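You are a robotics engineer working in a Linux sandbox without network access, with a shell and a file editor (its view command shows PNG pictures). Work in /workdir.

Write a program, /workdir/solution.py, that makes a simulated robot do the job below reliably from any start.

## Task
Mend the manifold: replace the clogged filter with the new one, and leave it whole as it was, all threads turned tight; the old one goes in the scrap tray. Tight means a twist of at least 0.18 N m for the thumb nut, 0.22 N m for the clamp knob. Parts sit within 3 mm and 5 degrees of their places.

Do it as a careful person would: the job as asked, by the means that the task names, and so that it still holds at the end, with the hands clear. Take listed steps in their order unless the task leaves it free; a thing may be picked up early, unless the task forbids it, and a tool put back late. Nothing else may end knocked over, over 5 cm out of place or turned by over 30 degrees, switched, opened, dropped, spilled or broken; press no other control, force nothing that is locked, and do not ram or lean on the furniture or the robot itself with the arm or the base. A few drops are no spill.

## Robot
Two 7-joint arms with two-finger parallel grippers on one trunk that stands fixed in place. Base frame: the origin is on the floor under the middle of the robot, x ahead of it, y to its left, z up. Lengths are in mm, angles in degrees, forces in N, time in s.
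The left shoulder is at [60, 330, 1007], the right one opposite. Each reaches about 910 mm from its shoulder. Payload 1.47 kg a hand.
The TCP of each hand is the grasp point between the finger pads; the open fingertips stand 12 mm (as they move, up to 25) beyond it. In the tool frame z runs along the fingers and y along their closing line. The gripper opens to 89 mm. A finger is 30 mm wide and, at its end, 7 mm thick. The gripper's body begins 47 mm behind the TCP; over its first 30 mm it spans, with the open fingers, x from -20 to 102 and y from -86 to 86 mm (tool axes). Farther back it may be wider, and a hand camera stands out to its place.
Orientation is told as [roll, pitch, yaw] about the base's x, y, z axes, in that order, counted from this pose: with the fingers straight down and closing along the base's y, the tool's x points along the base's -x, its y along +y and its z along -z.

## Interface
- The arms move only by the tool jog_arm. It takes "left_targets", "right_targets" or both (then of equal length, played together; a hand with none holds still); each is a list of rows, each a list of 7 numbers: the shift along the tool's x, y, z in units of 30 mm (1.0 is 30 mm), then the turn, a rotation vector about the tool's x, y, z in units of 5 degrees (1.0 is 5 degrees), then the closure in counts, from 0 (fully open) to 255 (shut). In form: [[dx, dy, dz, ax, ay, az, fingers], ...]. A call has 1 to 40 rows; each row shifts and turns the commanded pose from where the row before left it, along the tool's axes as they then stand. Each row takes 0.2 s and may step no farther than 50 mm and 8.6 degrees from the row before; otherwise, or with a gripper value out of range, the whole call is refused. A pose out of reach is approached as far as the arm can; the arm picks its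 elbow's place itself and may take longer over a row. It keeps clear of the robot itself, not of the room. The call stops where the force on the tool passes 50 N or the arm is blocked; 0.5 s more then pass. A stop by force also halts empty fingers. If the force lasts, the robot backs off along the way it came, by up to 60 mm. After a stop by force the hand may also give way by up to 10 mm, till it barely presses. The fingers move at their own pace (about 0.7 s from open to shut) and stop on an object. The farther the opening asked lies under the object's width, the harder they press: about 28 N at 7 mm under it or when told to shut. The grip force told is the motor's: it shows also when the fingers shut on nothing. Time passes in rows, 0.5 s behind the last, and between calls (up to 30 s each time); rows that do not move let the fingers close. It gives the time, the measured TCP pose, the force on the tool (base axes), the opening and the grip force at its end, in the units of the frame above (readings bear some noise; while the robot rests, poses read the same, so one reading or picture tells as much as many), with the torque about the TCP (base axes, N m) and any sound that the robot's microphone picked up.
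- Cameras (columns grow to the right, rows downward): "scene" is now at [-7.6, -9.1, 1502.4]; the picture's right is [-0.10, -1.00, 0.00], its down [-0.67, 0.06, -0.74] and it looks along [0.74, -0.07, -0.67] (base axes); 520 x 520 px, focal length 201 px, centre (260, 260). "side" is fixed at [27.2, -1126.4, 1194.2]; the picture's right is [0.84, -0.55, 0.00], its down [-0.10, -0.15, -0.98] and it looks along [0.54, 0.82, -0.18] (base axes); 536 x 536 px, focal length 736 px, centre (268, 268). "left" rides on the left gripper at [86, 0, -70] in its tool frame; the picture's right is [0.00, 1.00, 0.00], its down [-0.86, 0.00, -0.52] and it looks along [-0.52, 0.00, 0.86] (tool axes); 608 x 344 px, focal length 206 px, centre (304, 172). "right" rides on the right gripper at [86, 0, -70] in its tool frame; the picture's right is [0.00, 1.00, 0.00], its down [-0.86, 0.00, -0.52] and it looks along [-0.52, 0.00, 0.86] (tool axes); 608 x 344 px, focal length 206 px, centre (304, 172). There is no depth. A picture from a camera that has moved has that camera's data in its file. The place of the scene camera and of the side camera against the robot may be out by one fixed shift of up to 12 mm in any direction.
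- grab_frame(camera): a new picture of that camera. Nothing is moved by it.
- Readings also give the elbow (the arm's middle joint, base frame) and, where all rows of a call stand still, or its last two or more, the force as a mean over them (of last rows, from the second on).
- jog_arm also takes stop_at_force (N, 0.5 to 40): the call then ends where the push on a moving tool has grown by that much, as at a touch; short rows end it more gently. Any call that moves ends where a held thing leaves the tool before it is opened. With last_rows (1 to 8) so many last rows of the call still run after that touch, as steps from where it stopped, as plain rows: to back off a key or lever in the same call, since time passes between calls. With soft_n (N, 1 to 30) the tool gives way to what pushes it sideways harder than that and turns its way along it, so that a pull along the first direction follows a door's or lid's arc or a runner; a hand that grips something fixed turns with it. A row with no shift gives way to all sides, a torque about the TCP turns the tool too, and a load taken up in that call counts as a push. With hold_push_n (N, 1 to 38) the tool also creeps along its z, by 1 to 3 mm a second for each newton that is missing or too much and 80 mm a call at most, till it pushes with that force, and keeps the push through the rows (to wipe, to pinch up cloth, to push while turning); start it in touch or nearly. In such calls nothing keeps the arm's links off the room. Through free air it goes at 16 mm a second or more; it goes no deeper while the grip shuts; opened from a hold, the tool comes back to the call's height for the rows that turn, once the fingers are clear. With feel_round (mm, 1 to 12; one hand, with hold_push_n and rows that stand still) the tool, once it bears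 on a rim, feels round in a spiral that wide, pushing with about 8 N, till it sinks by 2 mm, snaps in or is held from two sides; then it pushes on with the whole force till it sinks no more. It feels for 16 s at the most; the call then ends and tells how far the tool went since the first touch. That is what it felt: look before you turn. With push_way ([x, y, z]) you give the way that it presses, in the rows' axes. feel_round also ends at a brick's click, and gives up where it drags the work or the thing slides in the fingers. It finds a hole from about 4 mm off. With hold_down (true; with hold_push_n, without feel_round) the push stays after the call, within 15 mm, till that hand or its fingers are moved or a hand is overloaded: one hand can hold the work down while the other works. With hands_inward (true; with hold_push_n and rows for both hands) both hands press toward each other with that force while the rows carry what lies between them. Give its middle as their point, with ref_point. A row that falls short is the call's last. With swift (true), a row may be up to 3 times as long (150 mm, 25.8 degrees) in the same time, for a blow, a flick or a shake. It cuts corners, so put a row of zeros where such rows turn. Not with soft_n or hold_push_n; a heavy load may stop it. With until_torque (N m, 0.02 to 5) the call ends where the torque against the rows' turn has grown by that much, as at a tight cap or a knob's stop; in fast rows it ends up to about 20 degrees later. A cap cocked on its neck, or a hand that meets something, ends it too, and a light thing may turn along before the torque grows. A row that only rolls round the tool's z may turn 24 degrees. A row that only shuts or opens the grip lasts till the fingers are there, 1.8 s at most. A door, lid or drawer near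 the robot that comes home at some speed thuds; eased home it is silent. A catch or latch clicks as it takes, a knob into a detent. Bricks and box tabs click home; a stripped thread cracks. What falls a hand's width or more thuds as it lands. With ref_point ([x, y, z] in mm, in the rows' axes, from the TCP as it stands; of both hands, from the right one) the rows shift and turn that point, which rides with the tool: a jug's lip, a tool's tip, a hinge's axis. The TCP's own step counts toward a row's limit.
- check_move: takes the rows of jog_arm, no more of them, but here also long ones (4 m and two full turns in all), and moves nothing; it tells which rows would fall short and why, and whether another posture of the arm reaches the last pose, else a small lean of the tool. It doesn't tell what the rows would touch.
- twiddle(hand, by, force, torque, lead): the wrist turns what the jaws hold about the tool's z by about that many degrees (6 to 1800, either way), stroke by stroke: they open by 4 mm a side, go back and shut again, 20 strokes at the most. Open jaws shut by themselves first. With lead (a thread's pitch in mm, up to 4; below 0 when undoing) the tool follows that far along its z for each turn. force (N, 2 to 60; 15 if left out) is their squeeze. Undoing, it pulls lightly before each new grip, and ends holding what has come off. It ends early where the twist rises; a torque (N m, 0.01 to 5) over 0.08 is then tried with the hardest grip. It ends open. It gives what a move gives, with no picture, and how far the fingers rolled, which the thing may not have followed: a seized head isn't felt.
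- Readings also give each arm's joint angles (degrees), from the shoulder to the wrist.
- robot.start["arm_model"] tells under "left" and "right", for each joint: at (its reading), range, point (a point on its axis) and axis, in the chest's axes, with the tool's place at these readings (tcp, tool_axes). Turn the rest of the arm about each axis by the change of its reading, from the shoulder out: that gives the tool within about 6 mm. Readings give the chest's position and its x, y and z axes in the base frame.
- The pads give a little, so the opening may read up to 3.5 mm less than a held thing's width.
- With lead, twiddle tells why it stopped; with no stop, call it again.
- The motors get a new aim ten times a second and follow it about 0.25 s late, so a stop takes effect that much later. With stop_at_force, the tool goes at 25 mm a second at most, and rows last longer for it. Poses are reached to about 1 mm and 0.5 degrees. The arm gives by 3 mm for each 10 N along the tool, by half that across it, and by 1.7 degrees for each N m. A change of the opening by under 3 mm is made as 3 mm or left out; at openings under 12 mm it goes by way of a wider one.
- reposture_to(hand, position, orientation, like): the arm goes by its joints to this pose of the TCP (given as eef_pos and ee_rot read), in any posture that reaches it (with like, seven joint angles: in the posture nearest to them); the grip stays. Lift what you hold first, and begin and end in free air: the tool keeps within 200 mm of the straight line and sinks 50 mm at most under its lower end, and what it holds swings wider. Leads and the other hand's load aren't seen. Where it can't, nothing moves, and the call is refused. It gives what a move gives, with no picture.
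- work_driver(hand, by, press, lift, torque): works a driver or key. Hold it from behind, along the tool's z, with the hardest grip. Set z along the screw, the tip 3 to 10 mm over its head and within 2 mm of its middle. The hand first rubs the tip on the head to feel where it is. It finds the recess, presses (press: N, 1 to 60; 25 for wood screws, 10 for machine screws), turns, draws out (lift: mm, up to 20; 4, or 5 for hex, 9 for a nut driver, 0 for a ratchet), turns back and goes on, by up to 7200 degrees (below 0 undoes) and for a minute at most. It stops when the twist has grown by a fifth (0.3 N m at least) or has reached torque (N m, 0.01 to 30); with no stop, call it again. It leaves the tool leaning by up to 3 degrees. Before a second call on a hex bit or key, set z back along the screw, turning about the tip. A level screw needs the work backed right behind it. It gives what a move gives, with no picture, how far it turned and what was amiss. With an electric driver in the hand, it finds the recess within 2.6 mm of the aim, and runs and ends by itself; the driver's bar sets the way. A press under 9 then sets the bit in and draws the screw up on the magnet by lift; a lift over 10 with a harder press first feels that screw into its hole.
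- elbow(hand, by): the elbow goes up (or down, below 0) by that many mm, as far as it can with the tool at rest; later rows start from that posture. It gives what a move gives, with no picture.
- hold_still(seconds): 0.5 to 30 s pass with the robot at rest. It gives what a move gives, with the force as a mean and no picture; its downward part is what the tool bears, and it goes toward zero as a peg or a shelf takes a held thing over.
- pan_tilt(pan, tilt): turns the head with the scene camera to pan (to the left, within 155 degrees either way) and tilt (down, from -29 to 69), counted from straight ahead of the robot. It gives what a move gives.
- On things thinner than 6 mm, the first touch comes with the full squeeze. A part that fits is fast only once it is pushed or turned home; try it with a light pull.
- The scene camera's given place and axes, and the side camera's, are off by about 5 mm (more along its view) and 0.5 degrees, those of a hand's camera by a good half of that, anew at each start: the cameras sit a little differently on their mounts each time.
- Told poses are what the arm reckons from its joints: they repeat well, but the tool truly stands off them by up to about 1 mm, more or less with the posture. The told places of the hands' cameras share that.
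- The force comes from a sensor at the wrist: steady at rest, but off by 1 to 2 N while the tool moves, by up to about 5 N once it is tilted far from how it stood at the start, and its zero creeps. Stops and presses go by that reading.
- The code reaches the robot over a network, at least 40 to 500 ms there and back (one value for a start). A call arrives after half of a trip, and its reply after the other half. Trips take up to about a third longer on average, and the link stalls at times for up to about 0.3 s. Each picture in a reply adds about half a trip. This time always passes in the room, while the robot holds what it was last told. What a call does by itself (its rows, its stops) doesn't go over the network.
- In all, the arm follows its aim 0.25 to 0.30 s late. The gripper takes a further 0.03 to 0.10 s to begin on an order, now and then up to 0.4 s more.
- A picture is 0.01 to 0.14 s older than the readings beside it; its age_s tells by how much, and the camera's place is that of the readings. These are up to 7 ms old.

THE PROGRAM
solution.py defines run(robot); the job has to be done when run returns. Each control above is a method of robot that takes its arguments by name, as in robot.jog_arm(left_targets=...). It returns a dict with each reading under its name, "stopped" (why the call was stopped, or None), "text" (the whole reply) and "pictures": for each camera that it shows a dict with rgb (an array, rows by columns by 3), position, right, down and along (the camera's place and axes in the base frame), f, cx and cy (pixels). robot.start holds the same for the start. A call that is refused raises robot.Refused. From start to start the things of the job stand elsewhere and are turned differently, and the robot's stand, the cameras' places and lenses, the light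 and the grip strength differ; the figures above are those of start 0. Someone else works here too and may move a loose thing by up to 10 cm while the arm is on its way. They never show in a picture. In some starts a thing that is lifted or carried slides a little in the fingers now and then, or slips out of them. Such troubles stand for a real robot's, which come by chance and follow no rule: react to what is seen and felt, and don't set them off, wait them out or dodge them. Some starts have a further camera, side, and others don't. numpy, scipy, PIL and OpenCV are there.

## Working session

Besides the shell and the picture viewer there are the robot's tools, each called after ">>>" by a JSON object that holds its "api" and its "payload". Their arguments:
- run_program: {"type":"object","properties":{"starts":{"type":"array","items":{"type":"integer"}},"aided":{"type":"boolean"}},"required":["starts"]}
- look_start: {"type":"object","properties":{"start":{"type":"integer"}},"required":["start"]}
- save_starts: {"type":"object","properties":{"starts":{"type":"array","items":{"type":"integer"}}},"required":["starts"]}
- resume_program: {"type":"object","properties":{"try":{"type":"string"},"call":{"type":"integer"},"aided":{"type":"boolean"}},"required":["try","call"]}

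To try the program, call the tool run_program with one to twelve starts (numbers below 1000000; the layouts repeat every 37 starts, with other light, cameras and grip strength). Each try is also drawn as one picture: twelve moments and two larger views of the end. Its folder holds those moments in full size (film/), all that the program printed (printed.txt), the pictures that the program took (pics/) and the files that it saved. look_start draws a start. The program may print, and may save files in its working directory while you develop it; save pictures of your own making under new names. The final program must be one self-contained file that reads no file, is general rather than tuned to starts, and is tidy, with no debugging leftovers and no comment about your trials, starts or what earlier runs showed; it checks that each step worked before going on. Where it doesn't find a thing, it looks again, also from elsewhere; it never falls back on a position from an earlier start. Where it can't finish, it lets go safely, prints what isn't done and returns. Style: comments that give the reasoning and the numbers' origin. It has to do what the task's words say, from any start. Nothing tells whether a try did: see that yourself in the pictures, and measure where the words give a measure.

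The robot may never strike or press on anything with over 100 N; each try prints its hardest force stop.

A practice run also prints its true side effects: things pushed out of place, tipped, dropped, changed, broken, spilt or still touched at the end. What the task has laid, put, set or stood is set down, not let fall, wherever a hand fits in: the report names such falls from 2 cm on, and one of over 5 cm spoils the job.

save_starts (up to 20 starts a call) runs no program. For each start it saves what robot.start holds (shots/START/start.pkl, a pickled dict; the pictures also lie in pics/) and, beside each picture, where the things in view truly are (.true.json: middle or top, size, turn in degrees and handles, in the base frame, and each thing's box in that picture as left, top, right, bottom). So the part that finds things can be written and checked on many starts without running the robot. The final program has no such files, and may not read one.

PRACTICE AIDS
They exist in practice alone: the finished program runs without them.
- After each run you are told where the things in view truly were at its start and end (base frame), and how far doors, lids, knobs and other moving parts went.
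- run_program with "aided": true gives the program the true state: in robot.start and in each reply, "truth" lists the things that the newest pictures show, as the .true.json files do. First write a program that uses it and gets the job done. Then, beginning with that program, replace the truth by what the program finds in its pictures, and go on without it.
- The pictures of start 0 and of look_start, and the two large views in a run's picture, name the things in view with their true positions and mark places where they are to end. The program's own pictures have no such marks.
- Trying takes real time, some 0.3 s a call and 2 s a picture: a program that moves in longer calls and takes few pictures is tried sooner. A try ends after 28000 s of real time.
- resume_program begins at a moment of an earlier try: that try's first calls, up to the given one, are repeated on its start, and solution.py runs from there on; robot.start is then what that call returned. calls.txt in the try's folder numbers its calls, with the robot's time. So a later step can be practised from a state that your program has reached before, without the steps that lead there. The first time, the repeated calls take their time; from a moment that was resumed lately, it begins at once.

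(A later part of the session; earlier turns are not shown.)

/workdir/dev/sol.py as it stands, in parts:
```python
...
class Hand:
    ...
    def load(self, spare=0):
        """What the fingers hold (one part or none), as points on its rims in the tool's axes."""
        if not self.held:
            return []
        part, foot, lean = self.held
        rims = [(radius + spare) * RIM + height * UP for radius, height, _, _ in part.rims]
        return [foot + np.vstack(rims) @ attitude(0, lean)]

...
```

>>> {"api": "run_program", "payload": {"starts": [2001,2002,2003,2004,2005,2006,2007,2008,2009,2010,2011,2012]}}

```text
start 2001: the program ran to its end; ended at 1147 s after 618 calls; force stops 0; side effects: none; picture: runs/092_start2001/film.png
truly, at the start (base frame, mm): bowl seal middle [640.0, -150.0, 782.0], turned -90.0 degrees; new filter middle [698.0, -468.0, 770.0], turned -109.0 degrees; filter bowl middle [640.0, -150.0, 831.0], turned -90.0 degrees; fiber washer middle [640.0, -150.0, 880.0], turned -90.0 degrees; clamp knob middle [640.0, -150.0, 894.0], turned -90.0 degrees; scrap top [610.0, 210.0, 744.0], turned -53.0 degrees
truly, at the end (base frame, mm): bowl seal middle [640.0, -150.0, 782.0], turned -90.0 degrees; new filter middle [641.0, -150.0, 818.0], turned -94.0 degrees; filter bowl middle [640.0, -150.0, 831.0], turned -137.0 degrees; fiber washer middle [640.0, -150.0, 880.0], turned -105.0 degrees; clamp knob middle [640.0, -150.0, 894.0], turned -73.0 degrees; clogged filter middle [611.0, 212.0, 774.0], turned -92.0 degrees; scrap top [610.0, 210.0, 744.0], turned -53.0 degrees; scrap tray middle [610.0, 210.0, 755.0], turned -53.0 degrees
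Note: the filter bowl slipped from the fingers.

start 2002: the program ran to its end; ended at 988 s after 547 calls; force stops 0; side effects: none; picture: runs/092_start2002/film.png
truly, at the start (base frame, mm): bowl seal middle [640.0, -100.0, 782.0], turned -90.0 degrees; new filter middle [671.0, -242.0, 770.0], turned -87.0 degrees; filter bowl middle [640.0, -100.0, 831.0], turned -90.0 degrees; clamp knob middle [640.0, -100.0, 894.0], turned -90.0 degrees; scrap top [690.0, 248.0, 744.0], turned -100.0 degrees
truly, at the end (base frame, mm): bowl seal middle [640.0, -100.0, 782.0], turned -90.0 degrees; new filter middle [640.0, -100.0, 818.0], turned -74.0 degrees; filter bowl middle [640.0, -100.0, 831.0], turned -105.0 degrees; clamp knob middle [640.0, -100.0, 894.0], turned -71.0 degrees; clogged filter middle [691.0, 248.0, 774.0], turned -84.0 degrees; scrap top [690.0, 248.0, 744.0], turned -100.0 degrees; scrap tray middle [690.0, 248.0, 755.0], turned -100.0 degrees

start 2003: the program ran to its end; ended at 1098 s after 575 calls; force stops 0; side effects: none; picture: runs/092_start2003/film.png
truly, at the start (base frame, mm): bowl seal middle [640.0, 50.0, 782.0], turned -90.0 degrees; new filter middle [715.0, -45.0, 770.0], turned -71.0 degrees; filter bowl middle [640.0, 50.0, 831.0], turned -90.0 degrees; fiber washer middle [640.0, 50.0, 880.0], turned -90.0 degrees; clamp knob middle [640.0, 50.0, 894.0], turned -90.0 degrees; scrap top [661.0, 418.0, 744.0], turned -74.0 degrees
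truly, at the end (base frame, mm): bowl seal middle [640.0, 50.0, 782.0], turned -90.0 degrees; new filter middle [639.0, 50.0, 818.0], turned -68.0 degrees; filter bowl middle [640.0, 50.0, 831.0], turned -75.0 degrees; fiber washer middle [640.0, 50.0, 880.0], turned -105.0 degrees; clamp knob middle [640.0, 50.0, 894.0], turned -88.0 degrees; clogged filter middle [662.0, 413.0, 774.0], turned -87.0 degrees; scrap top [661.0, 418.0, 744.0], turned -74.0 degrees; scrap tray middle [661.0, 418.0, 755.0], turned -74.0 degrees

start 2004: the program ran to its end; ended at 1256 s after 559 calls; force stops 0; side effects: none; picture: runs/092_start2004/film.png
truly, at the start (base frame, mm): bowl seal middle [640.0, -50.0, 782.0], turned -90.0 degrees; new filter middle [533.0, -172.0, 770.0], turned 113.0 degrees; filter bowl middle [640.0, -50.0, 831.0], turned -90.0 degrees; fiber washer middle [640.0, -50.0, 880.0], turned -90.0 degrees; clamp knob middle [640.0, -50.0, 894.0], turned -90.0 degrees; scrap top [710.0, 157.0, 744.0], turned -93.0 degrees
truly, at the end (base frame, mm): bowl seal middle [640.0, -50.0, 782.0], turned -90.0 degrees; new filter middle [640.0, -49.0, 818.0], turned 120.0 degrees; filter bowl middle [640.0, -50.0, 831.0], turned -60.0 degrees; fiber washer middle [640.0, -50.0, 880.0], turned -76.0 degrees; clamp knob middle [640.0, -50.0, 894.0], turned -70.0 degrees; clogged filter middle [708.0, 160.0, 774.0], turned -93.0 degrees; scrap top [710.0, 157.0, 744.0], turned -93.0 degrees

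start 2005: the program ran to its end; ended at 1092 s after 565 calls; force stops 0; side effects: none; picture: runs/092_start2005/film.png
truly, at the start (base frame, mm): bowl seal middle [690.0, -100.0, 782.0], turned -90.0 degrees; new filter middle [624.0, -394.0, 770.0], turned -122.0 degrees; filter bowl middle [690.0, -100.0, 831.0], turned -90.0 degrees; fiber washer middle [690.0, -100.0, 880.0], turned -90.0 degrees; clamp knob middle [690.0, -100.0, 894.0], turned -90.0 degrees; scrap top [744.0, 129.0, 744.0], turned -87.0 degrees
truly, at the end (base frame, mm): bowl seal middle [690.0, -100.0, 782.0], turned -90.0 degrees; new filter middle [690.0, -100.0, 818.0], turned -96.0 degrees; filter bowl middle [690.0, -100.0, 831.0], turned -59.0 degrees; fiber washer middle [690.0, -100.0, 880.0], turned -54.0 degrees; clamp knob middle [690.0, -100.0, 894.0], turned -70.0 degrees; clogged filter middle [746.0, 126.0, 774.0], turned -91.0 degrees; scrap top [744.0, 129.0, 744.0], turned -87.0 degrees
Note: the fiber washer slipped from the fingers.

start 2006: the program ran to its end; ended at 961 s after 552 calls; force stops 0; side effects: none; picture: runs/092_start2006/film.png
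truly, at the start (base frame, mm): bowl seal middle [640.0, -150.0, 782.0], turned -90.0 degrees; new filter middle [646.0, -265.0, 770.0], turned -131.0 degrees; filter bowl middle [640.0, -150.0, 831.0], turned -90.0 degrees; fiber washer middle [640.0, -150.0, 880.0], turned -90.0 degrees; clamp knob middle [640.0, -150.0, 894.0], turned -90.0 degrees; scrap top [629.0, 182.0, 744.0], turned -79.0 degrees
truly, at the end (base frame, mm): bowl seal middle [640.0, -150.0, 782.0], turned -90.0 degrees; new filter middle [640.0, -150.0, 818.0], turned -120.0 degrees; filter bowl middle [640.0, -150.0, 831.0], turned -105.0 degrees; fiber washer middle [640.0, -150.0, 880.0], turned -69.0 degrees; clamp knob middle [640.0, -150.0, 894.0], turned -73.0 degrees; clogged filter middle [629.0, 181.0, 774.0], turned -95.0 degrees; scrap top [629.0, 182.0, 744.0], turned -79.0 degrees; scrap tray middle [629.0, 182.0, 755.0], turned -79.0 degrees

start 2007: the program ran to its end; ended at 1121 s after 597 calls; force stops 0; side effects: none; picture: runs/092_start2007/film.png
truly, at the start (base frame, mm): bowl seal middle [640.0, 50.0, 782.0], turned -90.0 degrees; new filter middle [709.0, -322.0, 770.0], turned 132.0 degrees; filter bowl middle [640.0, 50.0, 831.0], turned -90.0 degrees; fiber washer middle [640.0, 50.0, 880.0], turned -90.0 degrees; clamp knob middle [640.0, 50.0, 894.0], turned -90.0 degrees; scrap top [572.0, 346.0, 744.0], turned -100.0 degrees
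truly, at the end (base frame, mm): bowl seal middle [640.0, 49.0, 782.0], turned -90.0 degrees; new filter middle [639.0, 51.0, 818.0], turned 156.0 degrees; filter bowl middle [640.0, 50.0, 831.0], turned -105.0 degrees; fiber washer middle [640.0, 50.0, 880.0], turned -101.0 degrees; clamp knob middle [640.0, 50.0, 894.0], turned -85.0 degrees; clogged filter middle [570.0, 338.0, 774.0], turned -97.0 degrees; scrap top [572.0, 346.0, 744.0], turned -100.0 degrees; scrap tray middle [572.0, 346.0, 755.0], turned -100.0 degrees
Note: the fiber washer slipped from the fingers.

start 2008: the program ran to its end; ended at 1064 s after 622 calls; force stops 0; side effects: none; picture: runs/092_start2008/film.png
truly, at the start (base frame, mm): bowl seal middle [690.0, -50.0, 782.0], turned -90.0 degrees; new filter middle [772.0, -372.0, 770.0], turned -169.0 degrees; filter bowl middle [690.0, -50.0, 831.0], turned -90.0 degrees; fiber washer middle [690.0, -50.0, 880.0], turned -90.0 degrees; clamp knob middle [690.0, -50.0, 894.0], turned -90.0 degrees; scrap top [734.0, 286.0, 744.0], turned -116.0 degrees
truly, at the end (base frame, mm): bowl seal middle [690.0, -50.0, 782.0], turned -90.0 degrees; new filter middle [689.0, -50.0, 818.0], turned -142.0 degrees; end disc middle [690.0, -50.0, 851.0], turned -76.0 degrees; filter bowl middle [689.0, -50.0, 831.0], turned -105.0 degrees; fiber washer middle [690.0, -50.0, 880.0], turned -76.0 degrees; clamp knob middle [690.0, -50.0, 894.0], turned -82.0 degrees; clogged filter middle [735.0, 289.0, 774.0], turned -77.0 degrees; scrap top [734.0, 286.0, 744.0], turned -116.0 degrees; scrap tray middle [734.0, 286.0, 755.0], turned -116.0 degrees

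start 2009: the program ran to its end; ended at 1258 s after 622 calls; force stops 0; side effects: none; picture: runs/092_start2009/film.png
truly, at the start (base frame, mm): bowl seal middle [640.0, 50.0, 782.0], turned -90.0 degrees; new filter middle [574.0, -52.0, 770.0], turned 37.0 degrees; filter bowl middle [640.0, 50.0, 831.0], turned -90.0 degrees; fiber washer middle [640.0, 50.0, 880.0], turned -90.0 degrees; clamp knob middle [640.0, 50.0, 894.0], turned -90.0 degrees; scrap top [608.0, 254.0, 744.0], turned -109.0 degrees
truly, at the end (base frame, mm): bowl seal middle [640.0, 50.0, 782.0], turned -90.0 degrees; new filter middle [640.0, 50.0, 818.0], turned 49.0 degrees; filter bowl middle [640.0, 50.0, 831.0], turned -107.0 degrees; fiber washer middle [640.0, 50.0, 880.0], turned -116.0 degrees; clamp knob middle [640.0, 50.0, 894.0], turned -89.0 degrees; clogged filter middle [607.0, 253.0, 774.0], turned -88.0 degrees; scrap top [608.0, 254.0, 744.0], turned -109.0 degrees; scrap tray middle [608.0, 254.0, 755.0], turned -109.0 degrees
Note: the fiber washer slipped from the fingers.

start 2010: the program ran to its end; ended at 996 s after 573 calls; force stops 0; side effects: none; picture: runs/092_start2010/film.png
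truly, at the start (base frame, mm): bowl seal middle [690.0, -50.0, 782.0], turned -90.0 degrees; new filter middle [770.0, -395.0, 770.0], turned -107.0 degrees; filter bowl middle [690.0, -50.0, 831.0], turned -90.0 degrees; fiber washer middle [690.0, -50.0, 880.0], turned -90.0 degrees; clamp knob middle [690.0, -50.0, 894.0], turned -90.0 degrees; scrap top [680.0, 163.0, 744.0], turned -121.0 degrees
truly, at the end (base frame, mm): bowl seal middle [690.0, -50.0, 782.0], turned -90.0 degrees; new filter middle [689.0, -51.0, 818.0], turned -79.0 degrees; filter bowl middle [690.0, -50.0, 831.0], turned -60.0 degrees; fiber washer middle [690.0, -50.0, 880.0], turned -77.0 degrees; clamp knob middle [690.0, -50.0, 894.0], turned -82.0 degrees; clogged filter middle [681.0, 162.0, 774.0], turned -87.0 degrees; scrap top [680.0, 163.0, 744.0], turned -121.0 degrees; scrap tray middle [680.0, 163.0, 755.0], turned -121.0 degrees

start 2011: the program ran to its end; ended at 1121 s after 557 calls; force stops 0; side effects: none; picture: runs/092_start2011/film.png
truly, at the start (base frame, mm): bowl seal middle [640.0, 50.0, 782.0], turned -90.0 degrees; new filter middle [672.0, -106.0, 770.0], turned -147.0 degrees; filter bowl middle [640.0, 50.0, 831.0], turned -90.0 degrees; fiber washer middle [640.0, 50.0, 880.0], turned -90.0 degrees; clamp knob middle [640.0, 50.0, 894.0], turned -90.0 degrees; scrap top [653.0, 340.0, 744.0], turned -61.0 degrees
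truly, at the end (base frame, mm): bowl seal middle [641.0, 50.0, 782.0], turned -90.0 degrees; new filter middle [639.0, 50.0, 818.0], turned -137.0 degrees; filter bowl middle [639.0, 50.0, 831.0], turned -135.0 degrees; fiber washer middle [640.0, 50.0, 880.0], turned -75.0 degrees; clamp knob middle [640.0, 50.0, 894.0], turned -114.0 degrees; clogged filter middle [655.0, 346.0, 774.0], turned -93.0 degrees; scrap top [653.0, 340.0, 744.0], turned -61.0 degrees; scrap tray middle [653.0, 340.0, 755.0], turned -61.0 degrees

start 2012: the program ran to its end; ended at 1011 s after 538 calls; force stops 0; side effects: none; picture: runs/092_start2012/film.png
truly, at the start (base frame, mm): bowl seal middle [640.0, 50.0, 782.0], turned -90.0 degrees; new filter middle [575.0, -94.0, 770.0], turned 122.0 degrees; filter bowl middle [640.0, 50.0, 831.0], turned -90.0 degrees; fiber washer middle [640.0, 50.0, 880.0], turned -90.0 degrees; clamp knob middle [640.0, 50.0, 894.0], turned -90.0 degrees; scrap top [798.0, 374.0, 744.0], turned -71.0 degrees
truly, at the end (base frame, mm): bowl seal middle [640.0, 50.0, 782.0], turned -90.0 degrees; new filter middle [641.0, 50.0, 818.0], turned 136.0 degrees; filter bowl middle [640.0, 50.0, 831.0], turned -120.0 degrees; fiber washer middle [640.0, 50.0, 880.0], turned -104.0 degrees; clamp knob middle [640.0, 50.0, 894.0], turned -85.0 degrees; clogged filter middle [799.0, 380.0, 774.0], turned -91.0 degrees; scrap top [798.0, 374.0, 744.0], turned -71.0 degrees
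```

```bash
cd /workdir; cmp solution.py runs/092_start2001/solution.py && echo same; tail -12 runs/092_start2002/calls.txt | cut -c1-260; ls runs/092_start2002/pics | tail -5; ls runs/092_start2002/pics | wc -l; cat runs/092_start2002/pics/$(ls runs/092_start2002/pics | grep json | tail -1) | head -c 600
```

```text
same
536 973.4 s jog_arm
537 974.4 s jog_arm
538 975.5 s jog_arm
539 976.5 s jog_arm
540 977.5 s jog_arm
541 978.6 s jog_arm
542 979.6 s jog_arm
543 980.7 s jog_arm
544 982.3 s jog_arm
545 983.7 s jog_arm
546 983.9 s grab_frame
547 988.2 s jog_arm
531_right.png
536_right.json
536_right.png
602_right.json
602_right.png
162
{"position": [586.4, -33.4, 1011.1], "right": [0.7847, 0.6199, 0.0028], "down": [0.531, -0.6747, 0.5127], "along": [0.3198, -0.4008, -0.8586], "f": 205.9, "cx": 304.0, "cy": 172.0, "age_s": 0.121}
```

```bash
cd /workdir; cat > dev/final_look.py <<'E'
import glob,json,sys,re,numpy as np,cv2
posts=eval(sys.argv[2]); cols=[]
for d,(px,py) in zip(sorted(glob.glob(f'/workdir/runs/{sys.argv[1]}_start*')),posts):
    J=sorted((int(f.split('/')[-1].split('_')[0]),f) for f in glob.glob(d+'/pics/*.json') if re.search('left|right',f.split('/')[-1]))
    n=np.array([k for k,_ in J]); gaps=[i+1 for i in np.nonzero(np.diff(n)>45)[0]]
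    C=[json.load(open(f)) for _,f in J]
    nut=gaps[-2]
    near=[i for i in range(nut+1,len(J)-1) if np.hypot(C[i]['position'][0]-px,C[i]['position'][1]-py)<100 and C[i]['position'][2]<1005]
    ims=[]
    for i,z in ((nut,855),(near[-1] if near else -2,878),(len(J)-1,885)):
        c=C[i]; s=(np.array([px,py,z])-c['position'])@np.column_stack([c[k] for k in('right','down','along')]); u=s[:2]/s[2]*c['f']+[c['cx'],c['cy']]
        im=cv2.getRectSubPix(cv2.imread(J[i][1].replace('.json','.png')),(110,110),(float(u[0]),float(u[1])))
        ims.append(cv2.resize(im,(230,230),interpolation=cv2.INTER_CUBIC))
    col=np.vstack(ims); cv2.putText(col,d[-4:],(4,16),0,.55,(0,255,255),2); cols.append(col)
cv2.imwrite('/workdir/dev/m.png',np.vstack([np.hstack(cols[:6]),np.hstack(cols[6:])]))
E
python3 dev/final_look.py 092 "[(640,-150),(640,-100),(640,50),(640,-50),(690,-100),(640,-150),(640,50),(690,-50),(640,50),(690,-50),(640,50),(640,50)]"
```

```text
(no output)
```

View /workdir/dev/m.png

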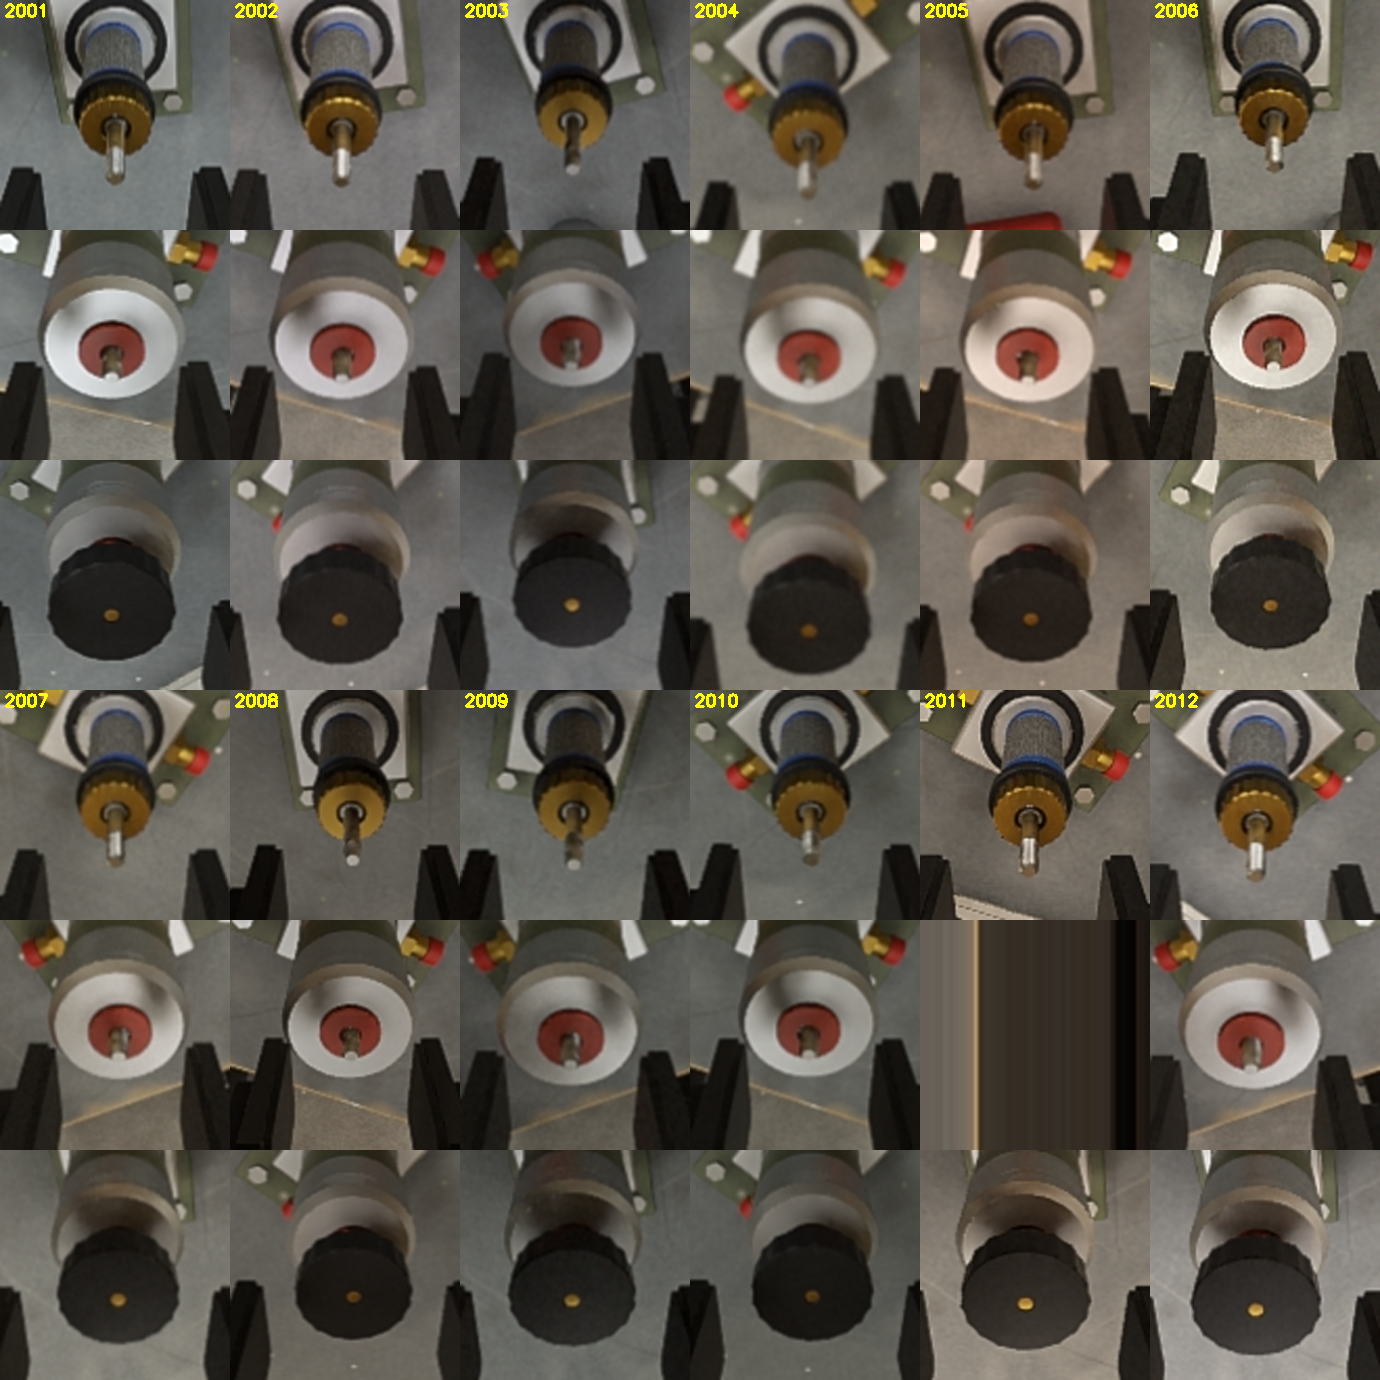

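```bash
cd /workdir; grep -l "Not done" runs/0{65,77,78,82,83,87,88,89,90,91,92}_start*/printed.txt | while read f; do echo $f; grep -v "^Not done" $f | head -8; done; cmp solution.py dev/sol.py && echo "final build in place"
```

```text
runs/082_start1046/printed.txt
Note: the filter bowl slipped from the fingers.
Stopped: could not handle the clogged filter.
t 1071.3 calls 530 views 119 cpu 71
runs/083_start1046/printed.txt
Note: the filter bowl slipped from the fingers.
Note: the filter bowl slipped from the fingers.
Stopped: could not handle the filter bowl.
t 719.4 calls 304 views 53 cpu 113
runs/089_start1090/printed.txt
Note: the filter bowl slipped from the fingers.
Note: the thumb nut slipped from the fingers.
Stopped: the thumb nut is out of reach.
t 639.2 calls 373 views 65 cpu 49
final build in place
```

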